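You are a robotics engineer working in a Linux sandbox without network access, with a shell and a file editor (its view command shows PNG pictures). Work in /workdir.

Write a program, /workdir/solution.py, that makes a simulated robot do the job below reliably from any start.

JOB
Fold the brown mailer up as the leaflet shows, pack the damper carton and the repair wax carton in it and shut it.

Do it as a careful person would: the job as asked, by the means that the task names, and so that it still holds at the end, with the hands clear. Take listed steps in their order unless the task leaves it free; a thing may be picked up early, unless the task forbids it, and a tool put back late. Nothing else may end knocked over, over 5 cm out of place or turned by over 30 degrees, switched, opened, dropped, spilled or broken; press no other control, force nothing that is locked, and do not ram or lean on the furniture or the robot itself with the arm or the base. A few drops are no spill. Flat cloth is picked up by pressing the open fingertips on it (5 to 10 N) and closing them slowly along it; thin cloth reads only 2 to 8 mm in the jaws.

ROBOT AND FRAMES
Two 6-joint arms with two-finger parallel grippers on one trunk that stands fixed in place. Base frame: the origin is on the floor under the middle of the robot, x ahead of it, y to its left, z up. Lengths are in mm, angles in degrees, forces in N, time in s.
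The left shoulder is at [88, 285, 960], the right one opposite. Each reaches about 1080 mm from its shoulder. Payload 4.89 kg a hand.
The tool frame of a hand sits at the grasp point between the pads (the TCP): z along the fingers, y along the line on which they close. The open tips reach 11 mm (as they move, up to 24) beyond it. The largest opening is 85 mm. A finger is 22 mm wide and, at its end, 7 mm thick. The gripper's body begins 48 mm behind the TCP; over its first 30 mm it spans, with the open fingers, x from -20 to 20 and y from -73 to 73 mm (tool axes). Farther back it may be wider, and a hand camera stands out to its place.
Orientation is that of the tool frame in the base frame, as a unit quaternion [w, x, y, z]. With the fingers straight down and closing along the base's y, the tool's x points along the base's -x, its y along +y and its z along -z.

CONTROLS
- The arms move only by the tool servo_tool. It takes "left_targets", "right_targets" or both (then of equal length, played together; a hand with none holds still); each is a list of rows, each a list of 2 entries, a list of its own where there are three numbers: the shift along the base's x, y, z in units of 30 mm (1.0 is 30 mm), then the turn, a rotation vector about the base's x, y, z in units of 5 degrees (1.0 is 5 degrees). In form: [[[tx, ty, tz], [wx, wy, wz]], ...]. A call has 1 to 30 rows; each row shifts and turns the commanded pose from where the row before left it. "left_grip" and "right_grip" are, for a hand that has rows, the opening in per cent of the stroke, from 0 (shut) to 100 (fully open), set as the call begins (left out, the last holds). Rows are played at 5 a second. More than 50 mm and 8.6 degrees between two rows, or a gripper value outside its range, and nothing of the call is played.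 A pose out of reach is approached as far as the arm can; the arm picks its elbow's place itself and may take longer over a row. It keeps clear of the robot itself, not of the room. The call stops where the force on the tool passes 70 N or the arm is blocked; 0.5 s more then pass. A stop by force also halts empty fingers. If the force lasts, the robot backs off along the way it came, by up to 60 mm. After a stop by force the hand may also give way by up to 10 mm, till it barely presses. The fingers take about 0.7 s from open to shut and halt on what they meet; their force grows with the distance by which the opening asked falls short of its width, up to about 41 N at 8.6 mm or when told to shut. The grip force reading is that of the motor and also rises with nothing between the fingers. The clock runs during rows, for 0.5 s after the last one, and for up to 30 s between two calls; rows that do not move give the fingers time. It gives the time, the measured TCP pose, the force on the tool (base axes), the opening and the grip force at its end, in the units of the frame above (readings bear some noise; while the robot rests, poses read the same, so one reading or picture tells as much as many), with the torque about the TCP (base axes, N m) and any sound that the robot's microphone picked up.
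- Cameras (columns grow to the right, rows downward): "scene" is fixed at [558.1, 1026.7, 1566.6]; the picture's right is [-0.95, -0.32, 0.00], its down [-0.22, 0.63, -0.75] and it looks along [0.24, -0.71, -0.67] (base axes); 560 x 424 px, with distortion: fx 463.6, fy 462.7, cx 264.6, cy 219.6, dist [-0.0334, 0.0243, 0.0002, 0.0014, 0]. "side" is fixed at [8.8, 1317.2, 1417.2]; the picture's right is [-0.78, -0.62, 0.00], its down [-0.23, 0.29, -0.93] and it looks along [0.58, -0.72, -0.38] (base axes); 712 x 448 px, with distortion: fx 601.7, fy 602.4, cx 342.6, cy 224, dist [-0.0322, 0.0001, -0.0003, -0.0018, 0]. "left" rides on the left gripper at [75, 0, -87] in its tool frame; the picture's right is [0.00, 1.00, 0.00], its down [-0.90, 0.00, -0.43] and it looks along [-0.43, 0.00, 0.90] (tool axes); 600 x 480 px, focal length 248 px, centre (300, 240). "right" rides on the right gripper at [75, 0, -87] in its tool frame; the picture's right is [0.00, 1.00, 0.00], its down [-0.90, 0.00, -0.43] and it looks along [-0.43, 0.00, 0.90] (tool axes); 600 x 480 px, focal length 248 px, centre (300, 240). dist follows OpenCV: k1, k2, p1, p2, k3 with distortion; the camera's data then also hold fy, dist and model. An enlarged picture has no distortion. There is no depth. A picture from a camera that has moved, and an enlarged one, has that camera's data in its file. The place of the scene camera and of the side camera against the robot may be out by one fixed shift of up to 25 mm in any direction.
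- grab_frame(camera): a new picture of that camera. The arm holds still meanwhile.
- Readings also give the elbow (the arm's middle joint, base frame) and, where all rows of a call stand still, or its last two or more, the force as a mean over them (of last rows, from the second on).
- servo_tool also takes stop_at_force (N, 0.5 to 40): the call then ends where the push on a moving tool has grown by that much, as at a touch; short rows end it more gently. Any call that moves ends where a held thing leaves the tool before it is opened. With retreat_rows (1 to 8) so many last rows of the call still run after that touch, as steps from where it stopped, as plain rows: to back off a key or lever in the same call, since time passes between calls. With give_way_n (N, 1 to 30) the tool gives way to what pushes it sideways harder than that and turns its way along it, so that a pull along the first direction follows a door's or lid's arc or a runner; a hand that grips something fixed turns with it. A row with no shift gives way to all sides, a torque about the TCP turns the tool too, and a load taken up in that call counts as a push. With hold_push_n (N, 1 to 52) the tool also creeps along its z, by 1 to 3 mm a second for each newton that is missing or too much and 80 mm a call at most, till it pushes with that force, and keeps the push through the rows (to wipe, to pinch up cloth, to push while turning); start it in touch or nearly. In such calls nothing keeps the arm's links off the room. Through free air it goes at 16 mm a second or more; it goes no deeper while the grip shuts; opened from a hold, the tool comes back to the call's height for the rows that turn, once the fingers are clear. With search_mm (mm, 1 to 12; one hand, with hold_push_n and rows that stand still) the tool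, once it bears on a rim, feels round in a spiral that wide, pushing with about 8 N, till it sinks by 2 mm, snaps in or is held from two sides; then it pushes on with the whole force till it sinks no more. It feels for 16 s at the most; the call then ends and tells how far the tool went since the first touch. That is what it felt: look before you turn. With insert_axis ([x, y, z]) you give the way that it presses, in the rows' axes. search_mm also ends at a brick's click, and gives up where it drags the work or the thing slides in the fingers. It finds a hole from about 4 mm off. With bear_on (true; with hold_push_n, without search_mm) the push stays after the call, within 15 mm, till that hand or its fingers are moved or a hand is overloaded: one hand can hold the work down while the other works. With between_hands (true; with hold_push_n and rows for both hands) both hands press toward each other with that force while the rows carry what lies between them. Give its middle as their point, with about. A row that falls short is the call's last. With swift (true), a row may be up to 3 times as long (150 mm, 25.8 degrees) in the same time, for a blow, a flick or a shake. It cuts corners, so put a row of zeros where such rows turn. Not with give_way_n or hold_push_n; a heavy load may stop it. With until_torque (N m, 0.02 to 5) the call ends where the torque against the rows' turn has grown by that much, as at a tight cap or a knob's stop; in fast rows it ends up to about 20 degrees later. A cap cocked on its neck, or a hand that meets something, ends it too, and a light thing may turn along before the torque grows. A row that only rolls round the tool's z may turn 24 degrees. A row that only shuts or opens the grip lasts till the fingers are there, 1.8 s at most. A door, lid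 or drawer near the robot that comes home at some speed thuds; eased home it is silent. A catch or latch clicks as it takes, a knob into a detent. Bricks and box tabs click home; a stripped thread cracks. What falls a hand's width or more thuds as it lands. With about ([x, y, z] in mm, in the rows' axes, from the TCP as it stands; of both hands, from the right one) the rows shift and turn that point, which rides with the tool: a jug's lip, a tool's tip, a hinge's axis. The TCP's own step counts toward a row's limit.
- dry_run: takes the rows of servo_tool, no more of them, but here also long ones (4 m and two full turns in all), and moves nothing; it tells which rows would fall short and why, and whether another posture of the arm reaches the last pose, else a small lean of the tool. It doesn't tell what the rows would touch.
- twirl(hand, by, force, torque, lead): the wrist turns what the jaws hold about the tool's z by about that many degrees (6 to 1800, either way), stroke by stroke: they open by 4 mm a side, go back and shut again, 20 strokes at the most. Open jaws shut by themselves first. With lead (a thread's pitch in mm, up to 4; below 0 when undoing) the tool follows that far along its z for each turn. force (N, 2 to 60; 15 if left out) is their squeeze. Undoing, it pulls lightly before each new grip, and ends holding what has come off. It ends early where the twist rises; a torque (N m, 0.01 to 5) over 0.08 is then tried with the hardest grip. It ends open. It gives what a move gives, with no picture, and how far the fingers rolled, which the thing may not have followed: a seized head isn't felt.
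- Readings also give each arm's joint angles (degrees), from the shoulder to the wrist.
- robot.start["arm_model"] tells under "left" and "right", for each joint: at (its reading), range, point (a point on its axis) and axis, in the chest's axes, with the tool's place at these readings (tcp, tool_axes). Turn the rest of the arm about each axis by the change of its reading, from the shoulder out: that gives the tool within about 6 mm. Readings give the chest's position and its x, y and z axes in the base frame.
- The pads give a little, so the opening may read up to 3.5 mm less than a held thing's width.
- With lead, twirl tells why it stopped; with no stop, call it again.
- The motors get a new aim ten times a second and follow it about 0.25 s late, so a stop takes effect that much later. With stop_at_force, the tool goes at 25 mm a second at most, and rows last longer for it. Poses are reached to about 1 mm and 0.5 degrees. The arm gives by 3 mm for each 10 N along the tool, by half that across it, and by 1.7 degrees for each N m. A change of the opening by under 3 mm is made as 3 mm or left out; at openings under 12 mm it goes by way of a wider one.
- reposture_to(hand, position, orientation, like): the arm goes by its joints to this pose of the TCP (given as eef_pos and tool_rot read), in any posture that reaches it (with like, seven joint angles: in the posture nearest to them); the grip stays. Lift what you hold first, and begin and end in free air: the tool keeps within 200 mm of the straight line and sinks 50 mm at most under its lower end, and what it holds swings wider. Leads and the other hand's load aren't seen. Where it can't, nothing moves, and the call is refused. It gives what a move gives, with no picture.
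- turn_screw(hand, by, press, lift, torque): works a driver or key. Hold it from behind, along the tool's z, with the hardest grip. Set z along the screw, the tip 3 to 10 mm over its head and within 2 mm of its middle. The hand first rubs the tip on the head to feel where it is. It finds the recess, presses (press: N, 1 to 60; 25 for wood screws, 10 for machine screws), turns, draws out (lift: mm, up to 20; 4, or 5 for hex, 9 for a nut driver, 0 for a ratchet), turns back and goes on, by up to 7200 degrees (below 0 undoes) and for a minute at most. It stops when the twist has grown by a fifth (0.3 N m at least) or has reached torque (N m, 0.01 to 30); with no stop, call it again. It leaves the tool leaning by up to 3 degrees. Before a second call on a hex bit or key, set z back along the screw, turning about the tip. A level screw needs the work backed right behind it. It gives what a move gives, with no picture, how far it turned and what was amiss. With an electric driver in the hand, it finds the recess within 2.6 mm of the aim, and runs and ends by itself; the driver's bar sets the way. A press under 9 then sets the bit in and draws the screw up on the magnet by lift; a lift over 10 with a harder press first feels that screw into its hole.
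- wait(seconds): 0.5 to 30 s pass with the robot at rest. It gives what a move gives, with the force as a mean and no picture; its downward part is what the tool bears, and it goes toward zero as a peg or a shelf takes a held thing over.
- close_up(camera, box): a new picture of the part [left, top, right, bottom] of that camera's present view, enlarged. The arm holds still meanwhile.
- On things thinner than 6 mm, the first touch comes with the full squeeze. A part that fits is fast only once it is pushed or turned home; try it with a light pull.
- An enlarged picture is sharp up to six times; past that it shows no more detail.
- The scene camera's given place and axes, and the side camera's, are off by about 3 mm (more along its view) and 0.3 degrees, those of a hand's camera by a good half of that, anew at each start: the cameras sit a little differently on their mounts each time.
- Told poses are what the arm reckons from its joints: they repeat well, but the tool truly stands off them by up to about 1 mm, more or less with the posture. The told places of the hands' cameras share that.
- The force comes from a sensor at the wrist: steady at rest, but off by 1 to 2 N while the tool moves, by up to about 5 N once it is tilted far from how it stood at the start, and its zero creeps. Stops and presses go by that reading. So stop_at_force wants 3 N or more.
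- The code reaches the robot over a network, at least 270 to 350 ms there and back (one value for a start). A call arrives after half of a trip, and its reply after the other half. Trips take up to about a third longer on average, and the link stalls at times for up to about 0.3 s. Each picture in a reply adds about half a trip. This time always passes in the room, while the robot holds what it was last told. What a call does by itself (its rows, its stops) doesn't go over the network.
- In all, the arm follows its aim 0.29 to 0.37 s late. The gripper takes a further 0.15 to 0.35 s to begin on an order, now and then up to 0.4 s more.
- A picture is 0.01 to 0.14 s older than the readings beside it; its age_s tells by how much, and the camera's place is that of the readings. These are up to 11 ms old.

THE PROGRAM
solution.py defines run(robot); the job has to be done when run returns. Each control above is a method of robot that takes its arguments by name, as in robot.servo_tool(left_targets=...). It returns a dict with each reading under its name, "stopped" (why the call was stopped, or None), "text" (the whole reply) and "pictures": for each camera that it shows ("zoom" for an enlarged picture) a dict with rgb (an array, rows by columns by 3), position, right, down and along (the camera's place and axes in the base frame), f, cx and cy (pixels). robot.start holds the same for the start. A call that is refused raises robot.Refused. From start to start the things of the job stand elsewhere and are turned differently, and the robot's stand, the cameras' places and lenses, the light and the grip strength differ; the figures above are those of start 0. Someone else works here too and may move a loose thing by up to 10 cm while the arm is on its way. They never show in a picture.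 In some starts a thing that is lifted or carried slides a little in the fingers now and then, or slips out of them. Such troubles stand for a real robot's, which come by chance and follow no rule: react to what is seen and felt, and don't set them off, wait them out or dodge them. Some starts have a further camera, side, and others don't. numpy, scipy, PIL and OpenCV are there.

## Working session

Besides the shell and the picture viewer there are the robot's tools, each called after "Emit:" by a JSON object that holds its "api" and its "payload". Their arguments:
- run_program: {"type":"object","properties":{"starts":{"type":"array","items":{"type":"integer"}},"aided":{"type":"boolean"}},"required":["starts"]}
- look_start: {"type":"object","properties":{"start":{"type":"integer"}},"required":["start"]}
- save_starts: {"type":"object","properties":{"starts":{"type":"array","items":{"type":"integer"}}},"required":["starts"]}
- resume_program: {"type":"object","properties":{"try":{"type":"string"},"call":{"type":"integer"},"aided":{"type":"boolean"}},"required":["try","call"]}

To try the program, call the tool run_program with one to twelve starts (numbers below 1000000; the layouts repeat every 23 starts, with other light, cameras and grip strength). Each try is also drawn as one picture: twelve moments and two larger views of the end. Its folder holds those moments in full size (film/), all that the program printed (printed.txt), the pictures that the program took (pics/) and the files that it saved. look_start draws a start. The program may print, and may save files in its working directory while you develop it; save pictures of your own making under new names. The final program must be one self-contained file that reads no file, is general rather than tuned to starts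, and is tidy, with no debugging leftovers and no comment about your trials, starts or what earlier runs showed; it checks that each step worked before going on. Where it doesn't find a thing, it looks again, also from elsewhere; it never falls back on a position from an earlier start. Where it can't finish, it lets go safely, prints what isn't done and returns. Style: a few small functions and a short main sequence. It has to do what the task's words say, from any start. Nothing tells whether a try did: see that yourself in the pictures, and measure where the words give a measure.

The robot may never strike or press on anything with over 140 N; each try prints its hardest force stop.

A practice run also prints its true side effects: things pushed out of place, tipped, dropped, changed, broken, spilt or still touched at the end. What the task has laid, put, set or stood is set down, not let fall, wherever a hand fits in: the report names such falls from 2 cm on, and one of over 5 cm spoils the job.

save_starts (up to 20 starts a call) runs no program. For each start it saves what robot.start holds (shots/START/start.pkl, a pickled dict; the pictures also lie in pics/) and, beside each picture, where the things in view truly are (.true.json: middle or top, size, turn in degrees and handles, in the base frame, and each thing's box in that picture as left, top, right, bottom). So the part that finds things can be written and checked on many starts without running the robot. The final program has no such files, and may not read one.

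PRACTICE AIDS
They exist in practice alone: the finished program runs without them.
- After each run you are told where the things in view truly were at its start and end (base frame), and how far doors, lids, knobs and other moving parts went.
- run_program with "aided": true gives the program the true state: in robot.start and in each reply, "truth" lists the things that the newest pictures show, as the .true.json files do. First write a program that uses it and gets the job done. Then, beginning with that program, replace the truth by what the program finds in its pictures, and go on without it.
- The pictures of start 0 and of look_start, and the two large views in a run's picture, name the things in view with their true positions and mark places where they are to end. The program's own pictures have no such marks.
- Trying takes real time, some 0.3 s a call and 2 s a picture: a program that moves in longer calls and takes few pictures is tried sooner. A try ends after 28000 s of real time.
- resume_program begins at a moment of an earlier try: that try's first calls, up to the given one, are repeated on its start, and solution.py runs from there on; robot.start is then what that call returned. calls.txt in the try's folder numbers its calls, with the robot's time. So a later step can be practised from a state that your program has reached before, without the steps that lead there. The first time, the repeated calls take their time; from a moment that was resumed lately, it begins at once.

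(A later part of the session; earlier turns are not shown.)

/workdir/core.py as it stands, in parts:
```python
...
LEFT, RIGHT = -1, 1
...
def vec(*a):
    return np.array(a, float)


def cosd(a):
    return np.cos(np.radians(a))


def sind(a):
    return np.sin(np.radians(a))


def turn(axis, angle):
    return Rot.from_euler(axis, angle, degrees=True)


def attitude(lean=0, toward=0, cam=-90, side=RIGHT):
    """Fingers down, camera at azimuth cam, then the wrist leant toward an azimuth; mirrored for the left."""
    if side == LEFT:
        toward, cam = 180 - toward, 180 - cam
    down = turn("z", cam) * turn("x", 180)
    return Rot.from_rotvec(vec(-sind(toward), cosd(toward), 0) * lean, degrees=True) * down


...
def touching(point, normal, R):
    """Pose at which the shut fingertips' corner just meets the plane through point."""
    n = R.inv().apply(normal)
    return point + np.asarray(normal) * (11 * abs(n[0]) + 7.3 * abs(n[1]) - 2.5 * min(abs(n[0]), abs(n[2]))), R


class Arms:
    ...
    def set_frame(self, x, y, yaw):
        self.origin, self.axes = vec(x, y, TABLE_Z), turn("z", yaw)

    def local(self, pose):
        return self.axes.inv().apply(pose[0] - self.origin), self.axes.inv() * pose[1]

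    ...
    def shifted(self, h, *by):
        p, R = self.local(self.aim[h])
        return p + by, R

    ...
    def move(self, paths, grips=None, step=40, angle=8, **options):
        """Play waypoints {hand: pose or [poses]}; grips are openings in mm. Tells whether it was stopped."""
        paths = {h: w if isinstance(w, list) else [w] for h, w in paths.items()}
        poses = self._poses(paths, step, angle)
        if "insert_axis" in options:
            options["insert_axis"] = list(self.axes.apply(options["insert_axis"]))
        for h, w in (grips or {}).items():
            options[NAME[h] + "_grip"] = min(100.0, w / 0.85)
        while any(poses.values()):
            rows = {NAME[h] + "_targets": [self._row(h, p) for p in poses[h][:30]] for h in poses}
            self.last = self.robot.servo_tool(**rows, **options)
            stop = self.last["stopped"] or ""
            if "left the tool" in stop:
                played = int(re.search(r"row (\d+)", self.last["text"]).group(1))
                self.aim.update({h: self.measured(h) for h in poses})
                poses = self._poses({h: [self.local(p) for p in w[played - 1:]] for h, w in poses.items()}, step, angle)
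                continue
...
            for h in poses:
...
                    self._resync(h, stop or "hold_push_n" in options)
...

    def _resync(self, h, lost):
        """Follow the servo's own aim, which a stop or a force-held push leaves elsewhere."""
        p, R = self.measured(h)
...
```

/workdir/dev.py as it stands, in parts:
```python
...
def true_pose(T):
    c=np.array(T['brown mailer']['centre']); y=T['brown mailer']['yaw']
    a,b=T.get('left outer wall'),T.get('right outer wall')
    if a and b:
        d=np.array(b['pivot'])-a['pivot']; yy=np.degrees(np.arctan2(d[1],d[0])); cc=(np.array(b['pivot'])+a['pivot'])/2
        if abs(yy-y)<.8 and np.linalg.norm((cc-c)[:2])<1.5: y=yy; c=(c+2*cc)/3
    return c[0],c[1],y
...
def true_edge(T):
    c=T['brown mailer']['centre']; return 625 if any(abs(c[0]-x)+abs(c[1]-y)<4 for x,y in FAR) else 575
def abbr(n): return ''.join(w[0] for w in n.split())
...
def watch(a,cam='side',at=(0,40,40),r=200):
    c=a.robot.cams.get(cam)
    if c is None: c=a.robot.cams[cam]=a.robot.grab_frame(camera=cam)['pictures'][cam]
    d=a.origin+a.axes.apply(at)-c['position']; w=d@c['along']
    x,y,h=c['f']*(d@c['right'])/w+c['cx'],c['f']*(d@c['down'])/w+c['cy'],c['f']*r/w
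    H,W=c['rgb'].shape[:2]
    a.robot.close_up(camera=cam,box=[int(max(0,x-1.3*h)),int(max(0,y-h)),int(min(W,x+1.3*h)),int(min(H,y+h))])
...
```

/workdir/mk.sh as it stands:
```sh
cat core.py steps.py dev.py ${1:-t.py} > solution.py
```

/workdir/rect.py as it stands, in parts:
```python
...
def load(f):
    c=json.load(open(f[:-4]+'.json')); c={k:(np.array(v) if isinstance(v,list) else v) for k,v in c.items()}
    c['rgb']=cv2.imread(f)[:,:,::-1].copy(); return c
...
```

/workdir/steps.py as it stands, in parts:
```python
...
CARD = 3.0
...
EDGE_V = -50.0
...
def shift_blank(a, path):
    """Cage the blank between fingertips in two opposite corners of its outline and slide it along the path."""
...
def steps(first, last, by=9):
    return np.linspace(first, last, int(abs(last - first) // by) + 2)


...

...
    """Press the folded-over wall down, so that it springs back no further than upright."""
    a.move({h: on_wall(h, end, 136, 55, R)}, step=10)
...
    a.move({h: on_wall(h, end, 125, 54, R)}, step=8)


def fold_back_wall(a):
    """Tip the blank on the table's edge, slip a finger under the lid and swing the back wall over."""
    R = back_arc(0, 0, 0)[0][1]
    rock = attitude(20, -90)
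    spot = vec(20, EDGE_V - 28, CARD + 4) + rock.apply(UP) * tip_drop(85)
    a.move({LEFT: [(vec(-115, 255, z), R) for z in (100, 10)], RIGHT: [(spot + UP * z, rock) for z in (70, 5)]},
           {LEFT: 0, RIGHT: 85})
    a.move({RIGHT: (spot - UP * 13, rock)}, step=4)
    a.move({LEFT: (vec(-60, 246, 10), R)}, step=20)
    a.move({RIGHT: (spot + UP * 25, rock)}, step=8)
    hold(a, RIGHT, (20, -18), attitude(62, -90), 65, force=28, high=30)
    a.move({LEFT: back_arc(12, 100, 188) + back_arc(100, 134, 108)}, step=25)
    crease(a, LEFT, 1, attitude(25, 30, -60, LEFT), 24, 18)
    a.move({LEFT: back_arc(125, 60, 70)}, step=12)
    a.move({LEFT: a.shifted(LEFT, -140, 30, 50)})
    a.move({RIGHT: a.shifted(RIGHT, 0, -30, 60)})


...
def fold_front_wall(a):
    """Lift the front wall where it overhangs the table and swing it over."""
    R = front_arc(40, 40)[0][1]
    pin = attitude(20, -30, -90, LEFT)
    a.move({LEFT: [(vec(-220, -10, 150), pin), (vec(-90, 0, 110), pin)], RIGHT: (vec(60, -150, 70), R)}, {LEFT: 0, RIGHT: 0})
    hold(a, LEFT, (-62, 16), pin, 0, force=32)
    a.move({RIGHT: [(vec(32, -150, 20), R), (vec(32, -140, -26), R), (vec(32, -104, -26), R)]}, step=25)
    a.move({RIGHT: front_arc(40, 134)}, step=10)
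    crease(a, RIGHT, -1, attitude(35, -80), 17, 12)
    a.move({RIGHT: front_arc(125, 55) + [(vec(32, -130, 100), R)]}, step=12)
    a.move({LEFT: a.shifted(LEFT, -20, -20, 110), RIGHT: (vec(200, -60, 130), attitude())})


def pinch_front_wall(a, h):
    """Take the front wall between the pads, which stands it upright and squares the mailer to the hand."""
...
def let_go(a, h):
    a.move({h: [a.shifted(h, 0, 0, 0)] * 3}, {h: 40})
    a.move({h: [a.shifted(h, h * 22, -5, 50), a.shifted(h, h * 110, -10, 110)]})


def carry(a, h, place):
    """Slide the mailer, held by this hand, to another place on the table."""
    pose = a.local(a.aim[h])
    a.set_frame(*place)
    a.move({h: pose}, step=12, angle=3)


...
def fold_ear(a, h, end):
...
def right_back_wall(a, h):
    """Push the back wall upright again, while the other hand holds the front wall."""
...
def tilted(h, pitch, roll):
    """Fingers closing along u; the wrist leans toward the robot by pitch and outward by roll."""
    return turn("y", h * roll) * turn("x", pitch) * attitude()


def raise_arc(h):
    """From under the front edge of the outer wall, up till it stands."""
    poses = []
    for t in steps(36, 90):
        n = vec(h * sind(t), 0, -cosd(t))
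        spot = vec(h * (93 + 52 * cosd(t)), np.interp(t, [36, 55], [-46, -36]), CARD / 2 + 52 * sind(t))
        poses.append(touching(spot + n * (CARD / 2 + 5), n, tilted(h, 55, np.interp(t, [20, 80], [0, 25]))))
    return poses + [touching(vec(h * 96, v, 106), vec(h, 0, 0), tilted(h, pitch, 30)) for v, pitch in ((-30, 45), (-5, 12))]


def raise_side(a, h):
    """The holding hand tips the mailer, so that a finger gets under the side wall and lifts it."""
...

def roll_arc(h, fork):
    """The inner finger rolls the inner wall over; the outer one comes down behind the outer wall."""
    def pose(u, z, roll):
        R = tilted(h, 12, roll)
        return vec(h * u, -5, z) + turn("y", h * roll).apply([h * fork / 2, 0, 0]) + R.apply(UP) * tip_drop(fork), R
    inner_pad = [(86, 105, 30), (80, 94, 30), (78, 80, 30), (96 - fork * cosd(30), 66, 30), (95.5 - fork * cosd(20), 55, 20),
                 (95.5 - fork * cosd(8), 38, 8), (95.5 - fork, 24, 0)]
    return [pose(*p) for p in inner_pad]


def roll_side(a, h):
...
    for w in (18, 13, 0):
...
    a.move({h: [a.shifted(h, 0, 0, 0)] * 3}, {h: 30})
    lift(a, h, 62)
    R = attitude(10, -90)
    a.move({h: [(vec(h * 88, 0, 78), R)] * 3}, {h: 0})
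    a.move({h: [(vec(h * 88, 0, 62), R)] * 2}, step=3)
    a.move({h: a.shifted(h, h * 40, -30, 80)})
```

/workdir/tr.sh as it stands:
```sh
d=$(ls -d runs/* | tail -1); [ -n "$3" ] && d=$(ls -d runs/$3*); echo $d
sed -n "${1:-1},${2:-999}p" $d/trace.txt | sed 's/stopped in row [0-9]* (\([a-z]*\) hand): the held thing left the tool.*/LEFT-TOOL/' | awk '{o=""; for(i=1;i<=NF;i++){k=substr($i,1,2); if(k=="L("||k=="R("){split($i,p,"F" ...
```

Emit:
{"api": "resume_program", "payload": {"try": "runs/033_start9", "call": 15, "aided": true}}

```text
start 9: the program ran to its end; ended at 183 s after 46 calls; force stops 0; side effects: sm mailer is still touched; sm mailer lid is still touched; picture: runs/035_start9/film.png
truly, at the start (base frame, mm): brown mailer middle [709.0, 235.0, 741.0], turned -90.0 degrees; damper carton middle [816.0, -109.0, 761.0], turned 84.0 degrees; brown mailer inside top [713.0, 235.0, 743.0], turned -90.0 degrees; repair wax carton middle [737.0, -101.0, 760.0], turned 84.0 degrees; brown mailer left front ear middle [622.0, 350.0, 741.0], turned to -0.0 degrees (shut 90.0, open 0.0); brown mailer front wall middle [621.0, 235.0, 741.0], turned to 0.0 degrees (shut 90.0, open 0.0); brown mailer left outer wall middle [708.0, 360.0, 741.0], turned to -0.0 degrees (shut 90.0, open 0.0); brown mailer left wall top middle [708.0, 395.0, 741.0], turned to 0.0 degrees (shut 90.0, open 0.0); brown mailer left inner wall middle [708.0, 429.0, 741.0], turned to 0.0 degrees (shut 90.0, open 0.0); brown mailer right front ear middle [622.0, 120.0, 741.0], turned to -0.0 degrees (shut 90.0, open 0.0); brown mailer left back ear middle [795.0, 350.0, 741.0], turned to 0.0 degrees (shut 90.0, open 0.0); brown mailer back wall middle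 [797.0, 235.0, 741.0], turned to -0.0 degrees (shut 90.0, open 0.0); brown mailer right outer wall middle [709.0, 110.0, 741.0], turned to -0.0 degrees (shut 90.0, open 0.0); brown mailer right wall top middle [709.0, 75.0, 741.0], turned to 0.0 degrees (shut 90.0, open 0.0); brown mailer right back ear middle [796.0, 120.0, 741.0], turned to 0.0 degrees (shut 90.0, open 0.0); brown mailer right inner wall middle [709.0, 41.0, 741.0], turned to 0.0 degrees (shut 90.0, open 0.0)
truly, at the end (base frame, mm): brown mailer middle [627.0, 232.0, 741.0], turned -92.0 degrees; damper carton middle [816.0, -109.0, 761.0], turned 84.0 degrees; brown mailer inside top [631.0, 232.0, 743.0], turned -92.0 degrees; repair wax carton middle [737.0, -101.0, 760.0], turned 84.0 degrees; brown mailer left lid wing middle [603.0, 338.0, 825.0], turned to 0.0 degrees (shut 90.0, open 0.0); brown mailer front wall middle [539.0, 235.0, 741.0], turned to -1.4 degrees (shut 90.0, open 0.0); brown mailer back wall middle [659.0, 231.0, 762.0], turned to 139.9 degrees (shut 90.0, open 0.0); brown mailer lid middle [600.0, 233.0, 824.0], turned to -10.3 degrees (shut 90.0, open 0.0); brown mailer left back ear middle [674.0, 339.0, 774.0], turned to -42.9 degrees (shut 90.0, open 0.0); brown mailer left outer wall middle [630.0, 357.0, 741.0], turned to 0.0 degrees (shut 90.0, open 0.0); brown mailer right lid wing middle [597.0, 128.0, 825.0], turned to 0.0 degrees (shut 90.0, open 0.0); brown mailer right outer wall middle [623.0, 107.0, 741.0], turned to 0.0 degrees (shut 90.0, open 0.0); brown mailer right front ear middle [537.0, 120.0, 741.0], turned to 0.7 degrees (shut 90.0, open 0.0); brown mailer right back ear middle [668.0, 123.0, 774.0], turned to -44.9 degrees (shut 90.0, open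 0.0); brown mailer tuck flap middle [547.0, 235.0, 888.0], turned to 0.8 degrees (shut 90.0, open 0.0); brown mailer left wall top middle [631.0, 392.0, 742.0], turned to 0.0 degrees (shut 90.0, open 0.0)
truly, parts that move: brown mailer left front ear turns from 90 (shut) to 0 (open) degrees: -0 at the start, -0 to -0 on the way, 0 at the end; brown mailer front wall turns from 90 (shut) to 0 (open) degrees: 0 at the start, -3.1 to 0 on the way, -1.4 at the end; brown mailer left outer wall turns from 90 (shut) to 0 (open) degrees: -0 at the start, -0 to -0 on the way, 0 at the end; brown mailer left wall top turns from 90 (shut) to 0 (open) degrees: 0 at the start, 0 to 0 on the way, 0 at the end; brown mailer left inner wall turns from 90 (shut) to 0 (open) degrees: 0 at the start, 0 to 0 on the way, 0 at the end; brown mailer right front ear turns from 90 (shut) to 0 (open) degrees: -0 at the start, -0 to 0.8 on the way, 0.7 at the end; brown mailer left back ear turns from 90 (shut) to 0 (open) degrees: 0 at the start, -74.9 to 0 on the way, -42.9 at the end; brown mailer back wall turns from 90 (shut) to 0 (open) degrees: -0 at the start, -0.6 to 162.2 on the way, 139.9 at the end
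20N once {'bw': 83.0, 'lbe': -15.5, 'rbe': -15.5}
20N x4 {'bw': 90.4, 'l': -2.8, 'lbe': -26.4, 'rbe': -26.4}
20N 25s {'bw': 96.2, 'l': -11.6, 'lbe': -42.8, 'rbe': -44.0}
30N {'bw': 96.4, 'l': -11.8, 'lbe': -42.8, 'rbe': -44.5}
50N {'bw': 96.9, 'l': -12.3, 'lbe': -42.9, 'rbe': -44.9}
```

```bash
cd /workdir; ./tr.sh | cut -c1-150; cat $(ls -d runs/* | tail -1)/printed.txt
```

```text
runs/035_start9
1 crease L(-32,23,44)F-1,6,3 R(19,-7,9)w66F2,-1,29 dam:344,191,21 y174 t0 rep:336,112,20 y174 t0 fw=-1 bw=139 l=2 lbe=-7 rfe=1 rbe=-7 tf=1 M=3,2,1y-2t
2 crease L(-32,16,35)F-1,3,16 bw=149 l=-10 lbe=-36 rbe=-36
3 crease L(-33,31,49) bw=130 l=0 lbe=-16 rbe=-16
4 rest L(-58,101,53) bw=83 l=1
5 rest
6 watch
7 watch
8 rest L(-58,-5,80) bw=135 l=2
9 crease L(-32,22,45) bw=138 l=1
10 crease L(-32,15,33)F2,2,16 bw=151 l=-13 lbe=-44 rbe=-44
11 crease L(-32,31,48) bw=131 l=0 lbe=-20 rbe=-20
12 crease L(-32,22,45) bw=139
13 crease L(-32,14,32)F0,3,15 bw=152 l=-14 lbe=-48 rbe=-48
14 crease L(-32,31,48) bw=131 l=0 lbe=-22 rbe=-22
15 crease L(-32,22,44) bw=139
16 crease L(-33,14,31)F0,4,14 bw=153 l=-16 lbe=-52 rbe=-52
17 crease L(-32,31,48) bw=131 l=-2 lbe=-24 rbe=-24
18 crease L(-32,22,45) bw=139
19 crease L(-32,14,30)F0,3,14 bw=154 l=-18 lbe=-55 rbe=-55
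20 crease L(-33,31,48) bw=131 l=-4 lbe=-26 rbe=-26
21 rest L(-57,104,55) bw=90 l=-3
22 rest
23 watch
24 rest L(-58,-5,81) bw=136 l=-2
25 main L(-32,22,44) bw=139
26 main L(-32,14,29)F1,2,15 bw=155 l=-19 lbe=-58 rbe=-58
27 main L(-32,11,23)F1,4,19 bw=161 l=-27 lbe=-75 rbe=-77
28 main L(-32,27,41) bw=138 l=-12 lbe=-43 rbe=-44
29 rest L(-58,104,55) bw=96
30 rest
31 watch
32 rest L(-58,-5,81) bw=139 l=-10
33 crease L(-33,22,44)
34 crease L(-34,11,23)F1,10,29 bw=161 l=-28 lbe=-74 rbe=-79
35 crease L(-33,28,47) bw=133 l=-12 lbe=-43 rbe=-44
36 rest L(-58,103,55) bw=96
37 rest
38 watch
39 rest L(-58,-5,81) bw=139 l=-10
40 crease L(-32,22,45)
41 crease L(-32,11,21)F7,17,47 bw=162 l=-30 lbe=-74 rbe=-79
42 crease L(-33,26,44) bw=136 l=-13 lbe=-43 rbe=-45
43 rest L(-58,103,55) bw=97 l=-12
44 rest
45 watch
46 rest L(-58,-5,80) bw=140 l=-10
20N once {'bw': 83.0, 'lbe': -15.5, 'rbe': -15.5}
20N x4 {'bw': 90.4, 'l': -2.8, 'lbe': -26.4, 'rbe': -26.4}
20N 25s {'bw': 96.2, 'l': -11.6, 'lbe': -42.8, 'rbe': -44.0}
30N {'bw': 96.4, 'l': -11.8, 'lbe': -42.8, 'rbe': -44.5}
50N {'bw': 96.9, 'l': -12.3, 'lbe': -42.9, 'rbe': -44.9}
```

```bash
cd /workdir
python3 - <<'E'
s=open('steps.py').read()
s=s.replace('''    a.move({h: [a.shifted(h, 0, 0, 0)] * 10}, hold_push_n=force, insert_axis=vec(0, -end * 0.45, -0.89))
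''','''    a.move({h: [a.shifted(h, 0, 0, 0)] * 5 * seconds}, hold_push_n=force, insert_axis=vec(0, -end * 0.45, -0.89))
''').replace('def crease(a, h, end, R, force):','def crease(a, h, end, R, force, seconds):')
s=s.replace('attitude(25, 30, -60, LEFT), 40)','attitude(25, 30, -60, LEFT), 24, 18)').replace('attitude(35, -80), 16)','attitude(35, -80), 17, 12)')
s=s.replace('''    a.move({h: [a.shifted(h, 0, 0, 0)] + roll_arc(h, 36)}, {h: 36}, step=8)
    for w in (28, 20, 14, 0):
        a.move({h: [(vec(h * np.interp(w, [10, 36], [89.8, 77.5]), -5, 22), tilted(h, 12, 0))] * 3}, {h: w}, step=4)
    a.move({h: [a.shifted(h, 0, 0, 0)] * 3}, {h: 40})
''','''    a.move({h: [a.shifted(h, 0, 0, 0)] + roll_arc(h, 26)}, {h: 26}, step=8)
    for w in (18, 13, 0):
        a.move({h: [(vec(h * np.interp(w, [10, 36], [89.8, 77.5]), -5, 22), tilted(h, 12, 0))] * 8}, {h: w}, step=4)
    a.move({h: [a.shifted(h, 0, 0, 0)] * 3}, {h: 30})
''')
open('steps.py','w').write(s)
s=open('core.py').read()
s=s.replace('''            for h in poses:
                self._resync(h, stop or "hold_push_n" in options)
            if stop:
                return True
            poses = {h: w[30:] for h, w in poses.items()}
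        return False
''','''            poses = {h: [] if stop else w[30:] for h, w in poses.items()}
            for h in poses:
                if not poses[h]:
                    self._resync(h, stop or "hold_push_n" in options)
        return bool(stop)
''')
open('core.py','w').write(s)
E
cat > t.py <<'E'
def main(a,r):
    p=true_pose(r.T); edge=true_edge(r.T); y=np.clip(p[1],150,260)
    a.set_frame(*p)
    shift_blank(a,[p,(edge-EDGE_V,y,-90)])
    def fix(set=True):
        watch(a,'scene',(0,0,30),170)
        if set: a.set_frame(*true_pose(r.T))
        print(a.robot.n,{abbr(k):round(v['now']) for k,v in r.T.items() if 'now' in v and abs(v['now'])>2})
    fix(); fold_back_wall(a)
    fix(); fold_front_wall(a)
    fix(); pinch_front_wall(a,LEFT); carry(a,LEFT,(edge+90,y,-90))
    fold_ear(a,RIGHT,1); fold_ear(a,RIGHT,-1); fix(0)
    pinch_front_wall(a,RIGHT); let_go(a,LEFT)
    fold_ear(a,LEFT,1); fold_ear(a,LEFT,-1); fix(0)
    right_back_wall(a,LEFT); raise_side(a,LEFT); roll_side(a,LEFT); fix(0)
    pinch_front_wall(a,LEFT); let_go(a,RIGHT)
    raise_side(a,RIGHT); roll_side(a,RIGHT); fix(0)
    let_go(a,LEFT); fix()
E
./mk.sh
```

```text
(no output)
```

Emit:
{"api": "run_program", "payload": {"starts": [9], "aided": true}}

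```text
start 9: the program ran to its end; ended at 292 s after 105 calls; force stops 0; side effects: none; picture: runs/036_start9/film.png
truly, at the start (base frame, mm): brown mailer middle [709.0, 235.0, 741.0], turned -90.0 degrees; damper carton middle [816.0, -109.0, 761.0], turned 84.0 degrees; brown mailer inside top [713.0, 235.0, 743.0], turned -90.0 degrees; repair wax carton middle [737.0, -101.0, 760.0], turned 84.0 degrees; brown mailer left front ear middle [622.0, 350.0, 741.0], turned to -0.0 degrees (shut 90.0, open 0.0); brown mailer front wall middle [621.0, 235.0, 741.0], turned to 0.0 degrees (shut 90.0, open 0.0); brown mailer left outer wall middle [708.0, 360.0, 741.0], turned to -0.0 degrees (shut 90.0, open 0.0); brown mailer left wall top middle [708.0, 395.0, 741.0], turned to 0.0 degrees (shut 90.0, open 0.0); brown mailer left inner wall middle [708.0, 429.0, 741.0], turned to 0.0 degrees (shut 90.0, open 0.0); brown mailer right front ear middle [622.0, 120.0, 741.0], turned to -0.0 degrees (shut 90.0, open 0.0); brown mailer left back ear middle [795.0, 350.0, 741.0], turned to 0.0 degrees (shut 90.0, open 0.0); brown mailer back wall middle [797.0, 235.0, 741.0], turned to -0.0 degrees (shut 90.0, open 0.0); brown mailer right outer wall middle [709.0, 110.0, 741.0], turned to -0.0 degrees (shut 90.0, open 0.0); brown mailer right wall top middle [709.0, 75.0, 741.0], turned to 0.0 degrees (shut 90.0, open 0.0); brown mailer right back ear middle [796.0, 120.0, 741.0], turned to 0.0 degrees (shut 90.0, open 0.0); brown mailer right inner wall middle [709.0, 41.0, 741.0], turned to 0.0 degrees (shut 90.0, open 0.0)
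truly, at the end (base frame, mm): brown mailer middle [665.0, 235.0, 741.0], turned -90.0 degrees; damper carton middle [816.0, -109.0, 761.0], turned 84.0 degrees; brown mailer inside top [669.0, 235.0, 743.0], turned -90.0 degrees; repair wax carton middle [737.0, -101.0, 760.0], turned 84.0 degrees; brown mailer right lid wing middle [733.0, 129.0, 859.0], turned to 0.0 degrees (shut 90.0, open 0.0); brown mailer left wall top middle [665.0, 325.0, 805.0], turned to 83.0 degrees (shut 90.0, open 0.0); brown mailer right front ear middle [632.0, 141.0, 773.0], turned to 81.4 degrees (shut 90.0, open 0.0); brown mailer left front ear middle [633.0, 325.0, 773.0], turned to 89.5 degrees (shut 90.0, open 0.0); brown mailer left lid wing middle [733.0, 340.0, 859.0], turned to 0.0 degrees (shut 90.0, open 0.0); brown mailer right back ear middle [697.0, 141.0, 772.0], turned to 80.8 degrees (shut 90.0, open 0.0); brown mailer left outer wall middle [665.0, 328.0, 773.0], turned to 89.6 degrees (shut 90.0, open 0.0); brown mailer left inner wall middle [665.0, 321.0, 774.0], turned to 96.3 degrees (shut 90.0, open 0.0); brown mailer right outer wall middle [665.0, 110.0, 742.0], turned to 0.2 degrees (shut 90.0, open 0.0); brown mailer lid middle [733.0, 235.0, 858.0], turned to -10.9 degrees (shut 90.0, open 0.0); brown mailer right wall top middle [665.0, 75.0, 742.0], turned to 0.8 degrees (shut 90.0, open 0.0); brown mailer left back ear middle [697.0, 325.0, 772.0], turned to 89.5 degrees (shut 90.0, open 0.0)
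truly, parts that move: brown mailer left front ear turns from 90 (shut) to 0 (open) degrees: -0 at the start, -66.8 to 116.4 on the way, 89.5 at the end; brown mailer front wall turns from 90 (shut) to 0 (open) degrees: 0 at the start, -3 to 157.5 on the way, 87.9 at the end; brown mailer left outer wall turns from 90 (shut) to 0 (open) degrees: -0 at the start, -0 to 90.3 on the way, 89.6 at the end; brown mailer left wall top turns from 90 (shut) to 0 (open) degrees: 0 at the start, 0 to 99.2 on the way, 83 at the end; brown mailer left inner wall turns from 90 (shut) to 0 (open) degrees: 0 at the start, 0 to 107.5 on the way, 96.3 at the end; brown mailer right front ear turns from 90 (shut) to 0 (open) degrees: -0 at the start, -66.8 to 115.3 on the way, 81.4 at the end; brown mailer left back ear turns from 90 (shut) to 0 (open) degrees: 0 at the start, -74.2 to 114 on the way, 89.5 at the end; brown mailer back wall turns from 90 (shut) to 0 (open) degrees: -0 at the start, -0.6 to 161 on the way, 89.6 at the end
6 {}
24 {'lbe': -42, 'bw': 96, 'rbe': -45, 'l': -12}
37 {'lfe': -37, 'fw': 94, 'rfe': -37, 'lbe': -42, 'bw': 96, 'rbe': -45, 'l': -12}
50 {'lfe': -37, 'fw': 88, 'rfe': 81, 'lbe': -40, 'bw': 82, 'rbe': 86, 'l': -12}
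64 {'lfe': 81, 'fw': 88, 'rfe': 81, 'lbe': 85, 'bw': 79, 'rbe': 86, 'l': -12}
82 {'lfe': 90, 'fw': 88, 'low': 90, 'lwt': 83, 'liw': 96, 'rfe': 81, 'lbe': 90, 'bw': 90, 'rbe': 86, 'l': -11}
102 {'lfe': 90, 'fw': 88, 'low': 90, 'lwt': 83, 'liw': 96, 'rfe': 81, 'lbe': 90, 'bw': 90, 'rbe': 81, 'l': -11}
105 {'lfe': 90, 'fw': 88, 'low': 90, 'lwt': 83, 'liw': 96, 'rfe': 81, 'lbe': 90, 'bw': 90, 'rbe': 81, 'l': -11}
```

```bash
cd /workdir; ./tr.sh 14 | cut -c1-150
```

```text
runs/036_start9
14 fold_back_wa L(-58,-11,87) R(20,-11,9)w66F1,0,29 bw=132 tf=1 l=6 M=3,-1,1y-3t0
15 crease L(-32,22,46)F-2,2,4 lbe=-4 bw=136 rbe=-4 l=2
16 crease L(-33,9,23)F0,7,23 lbe=-74 bw=161 rbe=-77 l=-27
17 crease rbe=-78 l=-28
18 crease
19 crease L(-32,30,47) lbe=-42 bw=130 rbe=-45 l=-12
20 fold_back_wa L(-58,103,55) bw=96
21 fold_back_wa L(-199,134,105)
22 fold_back_wa R(20,-43,55)w65 M=3,-2,1y-3t0 !LEFT-TOOL
23 fold_back_wa R(20,-40,64)w65
24 watch
25 fold_front_w L(-90,0,109) R(60,-150,70) M=0,0,1y-0t0
26 hold L(-62,16,12)
27 feel_down L(-62,16,5)
28 hold L(-62,17,4)F0,-6,32
29 fold_front_w R(32,-104,-25)F0,-2,0
30 fold_front_w R(32,-26,41)F-1,-5,2 fw=128
31 crease R(32,-19,43)F0,-3,2 fw=134 rfe=0
32 crease R(32,-8,26)F3,-3,14 lfe=-62 fw=156 rfe=-62
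33 crease R(32,-8,25)F3,-4,16 lfe=-67 fw=158 rfe=-67
34 crease R(33,-30,44)F0,-2,0 lfe=-37 fw=127 rfe=-37
35 fold_front_w R(32,-130,100) fw=94
36 fold_front_w L(-82,-4,103) R(200,-60,130) M=-1,-1,1y1t0
37 watch
38 pinch_front_ L(-32,-70,27)w55 M=0,0,1y0t0
39 pinch_front_ L(-32,-63,28)w19 fw=91 M=0,-1,1y0t0
40 pinch_front_ L(-32,-58,28)w3 fw=88 bw=95 M=-1,0,2y0t0
41 carry L(-32,-57,28)w3 bw=94
42 fold_ear R(128,107,21)F1,-1,1 bw=93
43 fold_ear L(-33,-58,28)w3F-2,0,3 R(82,24,30) low=1 bw=82 row=-1 rwt=1 rbe=113 riw=1 M=-1,0,3y0t1
44 fold_ear L(-33,-58,28)w3F-2,0,3 R(116,29,24)F1,-2,1 lbe=-40 rbe=86 M=-1,-1,3y0t1
45 fold_ear L(-33,-58,28)w3F-1,0,2 R(141,18,94)
46 fold_ear L(-33,-58,29)w3F0,0,4 R(127,-107,21)
47 fold_ear L(-33,-58,28)w3F-2,0,3 R(85,-18,23) rfe=115
48 fold_ear L(-33,-58,28)w3F-2,1,3 R(116,-28,23) rfe=81
49 fold_ear L(-33,-58,28)w3F-1,1,3 R(142,-38,93)
50 watch
51 pinch_front_ L(-33,-58,28)w3F0,0,3 R(32,-70,28)w55
52 pinch_front_ L(-33,-58,28)w3F0,0,3 R(32,-63,28)w20
53 pinch_front_ L(-32,-58,28)w3F0,0,3 R(32,-58,28)w3 M=0,-1,3y0t1
54 let_go L(-32,-58,28)w40
55 let_go L(-142,-68,137)w40
56 fold_ear L(-127,107,21)
57 fold_ear L(-83,23,30) lbe=114 bw=78
58 fold_ear L(-116,29,25) lbe=85 M=-1,-1,3y0t1
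59 fold_ear L(-141,18,94)
60 fold_ear L(-128,-107,21) M=0,-1,3y0t1
61 fold_ear L(-86,-18,22) lfe=116
62 fold_ear L(-117,-29,23) lfe=81
63 fold_ear L(-142,-38,92) bw=79 M=-1,-1,3y0t1
64 watch
65 right_back_w L(-76,105,48)
66 right_back_w L(-75,66,47) bw=92 l=-10
67 right_back_w L(-216,-21,110)
68 raise_side L(-152,-86,12)F-1,-1,-1
69 raise_side R(37,-58,37)w3 fw=87 row=5 M=1,-1,17y0t7
70 raise_side L(-153,-47,12)
71 raise_side L(-146,-47,17)F-1,-2,-4 R(32,-58,29)w3F1,1,4 fw=86 low=37 lbe=86 bw=91 row=1 M=-1,-1,3y0t2
72 raise_side L(-103,-5,105) lfe=89 fw=88 low=88 lwt=4 liw=3 lbe=89 bw=90 l=-11 M=-1,-2,3y0t1
73 roll_side L(-83,-5,24)w26F-1,0,2 lfe=90 low=90 lwt=99 liw=59 lbe=90 M=-1,-2,3y1t1
74 roll_side L(-85,-5,24)w22F0,0,5 R(32,-58,27)w3F-1,-1,-2 low=89 lwt=90 liw=74 M=-1,-2,3y0t1
75 roll_side L(-88,-5,24)w16F1,-1,8 low=90 lwt=73 liw=98
76 roll_side L(-91,-5,24)w9F-1,0,8 liw=108 M=0,-2,3y0t1
77 roll_side L(-91,-5,24)w30 lwt=76 liw=103 M=0,-1,3y0t1
78 lift L(-90,-6,83)w30 fw=87 M=-1,-1,3y0t1
79 roll_side L(-89,-1,78) lwt=77 liw=102
80 roll_side L(-88,-1,68)F-1,-5,15 fw=88 lwt=83 liw=96 M=0,-1,3y0t1 !heard: click, click
81 roll_side L(-129,-31,141) M=-1,-2,3y0t1
82 watch
83 pinch_front_ L(-32,-70,28)w55 M=0,-1,3y0t1
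84 pinch_front_ L(-32,-63,27)w20 M=-1,-1,3y0t1
85 pinch_front_ L(-32,-59,27)w3 M=0,-1,3y0t1
86 let_go R(32,-58,28)w40 M=-1,-1,3y0t1
87 let_go R(142,-68,138)w40 M=0,-1,3y0t1
88 raise_side R(152,-86,12) M=-1,-1,3y0t1
89 raise_side L(-36,-58,36)w3 row=0 M=-3,0,7y0t3
90 raise_side L(-37,-57,37)w3F0,3,1 R(151,-47,12)F-1,-6,0 row=-4 M=-6,3,7y3t3
91 raise_side L(-33,-57,33)w3F-6,0,12 R(145,-47,18) row=0 M=0,0,2y0t0
92 raise_side L(-33,-57,33)w3F-3,-1,13 R(103,-6,106)
93 roll_side L(-33,-57,33)w3F-2,-1,12 R(82,-5,24)w26 rfe=87
94 roll_side L(-33,-57,33)w3F-2,0,12 R(85,-5,22)w18 rfe=88
95 roll_side L(-33,-57,33)w3F-2,0,12 R(88,-5,22)w13
96 roll_side L(-33,-57,33)w3F-2,0,12 R(90,-5,22)w3F3,-2,0 rfe=91 rbe=85
97 roll_side L(-33,-57,33)w3F-2,0,12 R(90,-5,22)w30 rfe=81 rbe=81
98 lift L(-33,-57,33)w3F-2,-1,13 R(89,-5,84)w30
99 roll_side L(-33,-57,33)w3F-2,0,12 R(87,-1,78)
100 roll_side L(-33,-57,33)w3F-2,0,13 R(88,0,62) M=0,1,2y0t0
101 roll_side L(-33,-57,33)w3F-4,-1,12 R(128,-30,142)
102 watch
103 let_go L(-33,-57,33)w40 M=0,0,1y0t0
104 let_go L(-143,-69,137)w40
105 watch
```

```bash
cd /workdir; python3 - <<'E'
import pickle,numpy as np
L=pickle.load(open('runs/036_start9/log.pkl','rb'))
for n,tag,r,T in L:
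    if n in(68,69,71,85,88,89,90,91,92):
        f=lambda v:np.round(v,2).tolist()
        print(n,f(r['left_eef_pos']),r['left_width'],r['left_grasp_force'],f(r['left_force']),f(r['left_moment']),'|',T['brown mailer']['centre'],T['brown mailer'].get('tilt'),T['front wall']['pivot'],T['front wall']['axis'])
E
sed -n 85,92p runs/036_start9/calls.txt | cut -c1-200
```

```text
68 [558.9, 387.4, 765.2] 0.0 36.0 [-1.2, 1.3, -0.8] [-0.12, -0.23, -0.12] | [664.0, 236.0, 743.0] 1 [607.0, 236.0, 743.0] [0.0, 1.0, -0.02]
69 [558.8, 387.5, 765.3] 0.0 35.9 [-1.1, 1.3, -0.6] [-0.13, -0.21, -0.13] | [664.0, 234.0, 757.0] 7 [607.0, 233.0, 757.0] [0.0, 0.99, 0.13]
71 [598.1, 382.4, 770.9] 0.0 36.0 [-1.9, 1.4, -3.6] [-0.1, -0.2, -0.14] | [664.0, 236.0, 743.0] 2 [608.0, 236.0, 745.0] [0.0, 1.0, 0.0]
85 [605.6, 277.7, 788.9] 2.9 39.8 [-0.9, -0.6, 0.0] [-0.07, 0.06, -0.01] | [664.0, 235.0, 743.0] 1 [608.0, 235.0, 743.0] [0.0, 1.0, -0.02]
88 [605.7, 277.8, 788.8] 2.9 39.3 [0.0, 0.6, 0.0] [-0.09, 0.05, 0.01] | [664.0, 236.0, 743.0] 1 [608.0, 236.0, 743.0] [0.0, 1.0, -0.02]
89 [606.1, 284.7, 796.4] 2.9 40.1 [-0.3, 0.5, 0.6] [-0.09, -0.03, 0.0] | [665.0, 238.0, 747.0] 3 [608.0, 237.0, 747.0] [-0.01, 1.0, -0.05]
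90 [607.1, 285.4, 796.7] 3.2 40.3 [3.3, 0.2, 0.6] [0.1, -0.1, 0.84] | [668.0, 241.0, 747.0] 3 [611.0, 238.0, 747.0] [-0.05, 1.0, -0.06]
91 [606.7, 279.0, 794.3] 2.9 40.0 [-0.3, 5.6, 11.7] [-0.88, 0.07, -0.03] | [665.0, 235.0, 742.0] 0 [609.0, 235.0, 741.0] [0.0, 1.0, 0.0]
92 [606.7, 278.7, 794.3] 2.9 40.1 [-1.2, 2.9, 13.1] [-0.77, 0.12, -0.03] | [665.0, 235.0, 742.0] 0 [609.0, 235.0, 741.0] [0.0, 1.0, 0.0]
85 246.6 s servo_tool
86 248.6 s servo_tool
87 250.6 s servo_tool
88 254.6 s servo_tool
89 256.6 s servo_tool
90 258.2 s servo_tool
91 260.4 s servo_tool
92 264.8 s servo_tool
```

```bash
cd /workdir
python3 - <<'E'
s=open('steps.py').read()
i=s.index('def raise_arc(h):'); j=s.index('def roll_arc(h, fork):')
s=s[:i]+'''def side_arc(h, first, last):
    """Fingertips under the front edge of the outer wall as it swings up."""
    def pose(t):
        n = vec(h * sind(t), 0, -cosd(t))
        spot = vec(h * (93 + 52 * cosd(t)), np.interp(t, [36, 55], [-46, -36]), CARD / 2 + 52 * sind(t))
        return touching(spot + n * (CARD / 2 + 5), n, tilted(h, 55, np.interp(t, [20, 80], [0, 25])))
    return [pose(t) for t in steps(first, last)]


def lift_side(a, h):
    """The holding hand tips the mailer, so that a finger gets under the side wall and bends it up."""
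    p, R = level = a.local(a.aim[-h])
    pivot, tip = vec(-h * 94, 0, 0), turn("y", -h * 14)
    under = tilted(h, 55, 0)
    a.move({h: [(vec(h * 170, -105, 100), under), (vec(h * 150, -85, 12), under)]}, {h: 0})
    a.move({-h: (pivot + tip.apply(p - pivot), tip * R)}, angle=2)
    a.move({h: (vec(h * 150, -46, 12), under)}, step=15, stop_at_force=5)
    a.move({-h: level}, angle=1.5, stop_at_force=10)
    a.move({h: side_arc(h, 36, 85) + side_arc(h, 85, 85) * 8 + side_arc(h, 85, 30)}, step=12)
    a.move({h: [(vec(h * 160, -90, 20), under), (vec(h * 170, -105, 100), under)]})


def stand_side(a, h):
    R = side_arc(h, 30, 30)[0][1]
    a.move({h: [(vec(h * 170, -105, 100), R), (vec(h * 160, -90, 16), R)]}, {h: 0})
    top = [touching(vec(h * 96, v, 106), vec(h, 0, 0), tilted(h, pitch, 30)) for v, pitch in ((-30, 45), (-5, 12))]
    a.move({h: side_arc(h, 30, 90) + top}, step=12)


'''+s[j:]
s=s.replace('attitude(25, 30, -60, LEFT), 24, 18)','attitude(25, 30, -60, LEFT), 24, 12)').replace('attitude(35, -80), 17, 12)','attitude(35, -80), 16, 5)')
open('steps.py','w').write(s)
E
cat > t.py <<'E'
def main(a,r):
    def fix(set=True):
        watch(a,'scene',(0,0,30),170)
        if set: a.set_frame(*true_pose(r.T))
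        print(a.robot.n,{abbr(k):round(v['now']) for k,v in r.T.items() if 'now' in v and abs(v['now'])>2})
    a.set_frame(665,235,-90)
    lift_side(a,RIGHT); let_go(a,LEFT); fix(); pinch_front_wall(a,LEFT)
    stand_side(a,RIGHT); roll_side(a,RIGHT); fix(0)
    let_go(a,LEFT); fix()
E
./mk.sh
```

```text
(no output)
```

Emit:
{"api": "resume_program", "payload": {"try": "runs/036_start9", "call": 87, "aided": true}}

```text
start 9: the program ran to its end; ended at 319 s after 29 calls; force stops 0; side effects: none; picture: runs/037_start9/film.png
truly, at the start (base frame, mm): brown mailer middle [709.0, 235.0, 741.0], turned -90.0 degrees; damper carton middle [816.0, -109.0, 761.0], turned 84.0 degrees; brown mailer inside top [713.0, 235.0, 743.0], turned -90.0 degrees; repair wax carton middle [737.0, -101.0, 760.0], turned 84.0 degrees; brown mailer left front ear middle [622.0, 350.0, 741.0], turned to -0.0 degrees (shut 90.0, open 0.0); brown mailer front wall middle [621.0, 235.0, 741.0], turned to 0.0 degrees (shut 90.0, open 0.0); brown mailer left outer wall middle [708.0, 360.0, 741.0], turned to -0.0 degrees (shut 90.0, open 0.0); brown mailer left wall top middle [708.0, 395.0, 741.0], turned to 0.0 degrees (shut 90.0, open 0.0); brown mailer left inner wall middle [708.0, 429.0, 741.0], turned to 0.0 degrees (shut 90.0, open 0.0); brown mailer right front ear middle [622.0, 120.0, 741.0], turned to -0.0 degrees (shut 90.0, open 0.0); brown mailer left back ear middle [795.0, 350.0, 741.0], turned to 0.0 degrees (shut 90.0, open 0.0); brown mailer back wall middle [797.0, 235.0, 741.0], turned to -0.0 degrees (shut 90.0, open 0.0); brown mailer right outer wall middle [709.0, 110.0, 741.0], turned to -0.0 degrees (shut 90.0, open 0.0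); brown mailer right wall top middle [709.0, 75.0, 741.0], turned to 0.0 degrees (shut 90.0, open 0.0); brown mailer right back ear middle [796.0, 120.0, 741.0], turned to 0.0 degrees (shut 90.0, open 0.0); brown mailer right inner wall middle [709.0, 41.0, 741.0], turned to 0.0 degrees (shut 90.0, open 0.0)
truly, at the end (base frame, mm): brown mailer middle [662.0, 236.0, 741.0], turned -91.0 degrees; damper carton middle [816.0, -109.0, 761.0], turned 84.0 degrees; brown mailer inside top [666.0, 236.0, 743.0], turned -91.0 degrees; repair wax carton middle [737.0, -101.0, 760.0], turned 84.0 degrees; brown mailer right wall top middle [661.0, 146.0, 805.0], turned to 81.0 degrees (shut 90.0, open 0.0); brown mailer right lid wing middle [729.0, 130.0, 859.0], turned to 0.0 degrees (shut 90.0, open 0.0); brown mailer left wall top middle [663.0, 326.0, 805.0], turned to 83.0 degrees (shut 90.0, open 0.0); brown mailer right front ear middle [629.0, 146.0, 772.0], turned to 89.5 degrees (shut 90.0, open 0.0); brown mailer right outer wall middle [661.0, 143.0, 773.0], turned to 89.6 degrees (shut 90.0, open 0.0); brown mailer right inner wall middle [661.0, 150.0, 775.0], turned to 98.3 degrees (shut 90.0, open 0.0); brown mailer left front ear middle [631.0, 327.0, 772.0], turned to 89.5 degrees (shut 90.0, open 0.0); brown mailer left lid wing middle [731.0, 340.0, 859.0], turned to 0.0 degrees (shut 90.0, open 0.0); brown mailer right back ear middle [693.0, 146.0, 772.0], turned to 89.5 degrees (shut 90.0, open 0.0); brown mailer left outer wall middle [663.0, 330.0, 773.0], turned to 89.6 degrees (shut 90.0, open 0.0); brown mailer left inner wall middle [663.0, 322.0, 774.0], turned to 96.3 degrees (shut 90.0, open 0.0); brown mailer lid middle [730.0, 235.0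, 858.0], turned to -10.9 degrees (shut 90.0, open 0.0)
truly, parts that move: brown mailer left front ear turns from 90 (shut) to 0 (open) degrees: -0 at the start, -66.8 to 116.4 on the way, 89.5 at the end; brown mailer front wall turns from 90 (shut) to 0 (open) degrees: 0 at the start, -3 to 157.5 on the way, 88.9 at the end; brown mailer left outer wall turns from 90 (shut) to 0 (open) degrees: -0 at the start, -0 to 90.3 on the way, 89.6 at the end; brown mailer left wall top turns from 90 (shut) to 0 (open) degrees: 0 at the start, 0 to 99.2 on the way, 83 at the end; brown mailer left inner wall turns from 90 (shut) to 0 (open) degrees: 0 at the start, 0 to 107.5 on the way, 96.3 at the end; brown mailer right front ear turns from 90 (shut) to 0 (open) degrees: -0 at the start, -66.8 to 115.3 on the way, 89.5 at the end; brown mailer left back ear turns from 90 (shut) to 0 (open) degrees: 0 at the start, -74.2 to 114 on the way, 89.5 at the end; brown mailer back wall turns from 90 (shut) to 0 (open) degrees: -0 at the start, -0.6 to 161 on the way, 89.5 at the end
11 {'fw': 88, 'lfe': 90, 'liw': 96, 'lwt': 83, 'low': 90, 'lbe': 90, 'bw': 90, 'rfe': 83, 'l': -11, 'rbe': 86, 'row': 40}
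26 {'fw': 89, 'lfe': 90, 'liw': 96, 'lwt': 83, 'low': 90, 'lbe': 90, 'bw': 90, 'rfe': 90, 'l': -11, 'rbe': 90, 'rwt': 81, 'row': 90, 'riw': 98}
29 {'fw': 89, 'lfe': 90, 'liw': 96, 'lwt': 83, 'low': 90, 'lbe': 90, 'bw': 90, 'rfe': 90, 'l': -11, 'rbe': 90, 'rwt': 81, 'row': 90, 'riw': 98}
```

```bash
cd /workdir; ./tr.sh | cut -c1-150
```

```text
runs/037_start9
1 lift_side R(150,-85,12) dam:344,151,21 y174 t0 rep:336,72,20 y174 t0 fw=88 lfe=90 liw=96 lwt=83 low=90 lbe=90 bw=90 rfe=81 l=-11 rbe=86 rwt=1 row=1 
2 lift_side L(-40,-58,42)w3 row=0 M=-3,0,15y0t8
3 lift_side R(150,-46,12)
4 lift_side L(-35,-57,33)w3F0,1,3 row=30 M=-1,1,3y1t1
5 lift_side R(145,-44,20) rfe=84 row=43 M=-2,-1,2y0t0
6 lift_side R(147,-46,13) rfe=83 row=41
7 lift_side L(-36,-58,33)w3F-1,-1,3 R(171,-105,100) M=-1,-1,2y0t0
8 let_go L(-36,-58,33)w40 M=-2,-1,1y0t0
9 let_go L(-146,-69,141)w40 row=40
10 watch
11 watch
12 pinch_front_ L(-32,-70,27)w55 M=0,0,1y0t0
13 pinch_front_ L(-32,-64,27)w20
14 pinch_front_ L(-33,-58,27)w3 M=1,-1,2y-1t0
15 stand_side R(161,-89,17) row=39
16 stand_side R(104,-5,107) rfe=89 rbe=89 rwt=4 row=86 riw=3
17 roll_side R(83,-4,25)w26F0,0,3 rfe=90 rbe=90 rwt=99 row=90 riw=58 M=1,-2,2y-1t0
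18 roll_side R(86,-5,25)w22F-2,-1,5 rfe=89 rbe=89 rwt=91 row=89 riw=73 M=1,-2,1y0t0
19 roll_side R(88,-4,26)w17F0,0,6 fw=89 rfe=90 rbe=90 rwt=76 riw=95
20 roll_side R(91,-4,26)w9F2,0,6 rwt=70 row=90 riw=110 M=0,-2,2y0t0
21 roll_side R(91,-4,26)w30 rwt=75 riw=104 M=1,-1,2y-1t0
22 lift R(91,-5,84)w30 rwt=76 M=1,-2,2y-1t0
23 roll_side R(88,0,78) riw=103
24 roll_side R(87,0,68)F0,-2,11 rwt=81 riw=98 !heard: click, click
25 roll_side R(128,-30,142)
26 watch
27 let_go L(-33,-58,27)w40 M=1,-2,1y-1t0
28 let_go L(-143,-70,138)w40
29 watch
```

```bash
cd /workdir
python3 - <<'E'
import json,glob,numpy as np
for s in range(23):
    T={}
    for f in glob.glob(f'shots/{s}/**/*.true.json',recursive=True):
        d=json.load(open(f)); d=d if isinstance(d,list) else d.get('things',d.get('truth'))
        for t in d: T[t['name']]=t
    o='%2d M%s y%d |'%(s,[round(x) for x in T['brown mailer']['centre'][:2]],T['brown mailer']['yaw'])
    for k in T:
        if 'carton' in k or 'board' in k:
            t=T[k]; c=t['centre']; o+=' %s(%d,%d)y%d r%d'%(k[:3],c[0],c[1],t['yaw'],np.hypot(c[0]-60,c[1]+420))+(' %s'%t['size'] if s<1 or t['size']!=S[k] else '')
    if s==0: S={k:T[k].get('size') for k in T}
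    print(o)
E
sed -n 1,200p viz.py | grep -n "def \|^[A-Z]" | cut -c1-160
```

```text
 0 M[696, 297] y-98 | dam(871,-158)y136 r852 [95.0, 48.0, 19.0] rep(816,-216)y136 r783 [105.0, 36.0, 17.0]
6:AM=pickle.load(open('/workdir/shots/0/start.pkl','rb'))['arm_model']
7:J=[0,1,3,4,5,6]
8:def fk(h,q):
16:def q0(h): return np.array(AM[h]['at'])[J]
17:def ik(h,p,R,q):
25:def cyl(a,b,r,n=12):
29:def arm(h,q):
33:def tipz(w): return np.sqrt(57.5**2-(w/2-5.7)**2)-33
34:def prism(yz,hx): return np.array([[s*hx,y,z] for y,z in yz for s in(-1,1)],float)
35:def gripper(w):
49:def place(g,p,R): return {k:v@R.T+p for k,v in g.items()}
50:EAR=[(0,2.5),(49,2.5),(52,6),(52,44.5),(27,58.5),(0,60.5)]
51:WING=[(0,2),(10,4),(18,7.5),(27,14),(36,23),(45,35),(53,48),(53,83),(0,102)]
52:def mailer(a):
55:    def T(p=(0,0,0),ax='x',d=0):
57:    def add(n,m,poly): out[n]=(np.array([[x,y,z,1] for x,y in poly for z in(-1.5,1.5)])@m.T)[:,:3]
73:def dist(A,B):
78:def near(G,H,lim):
80:def draw(groups,az,el,centre,span,size=(500,420)):
98:def label(im,t): cv2.putText(im,str(t),(4,16),0,.5,(0,0,200),1,cv2.LINE_AA); return im
99:def sheet(ims,nc,f='m.png'):
101:BROWN=(110,180,230); LC=(230,170,130); RC=(140,210,140)Traceback (most recent call last):
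  File "<stdin>", line 10, in <module>
KeyError: 'spares board'
```

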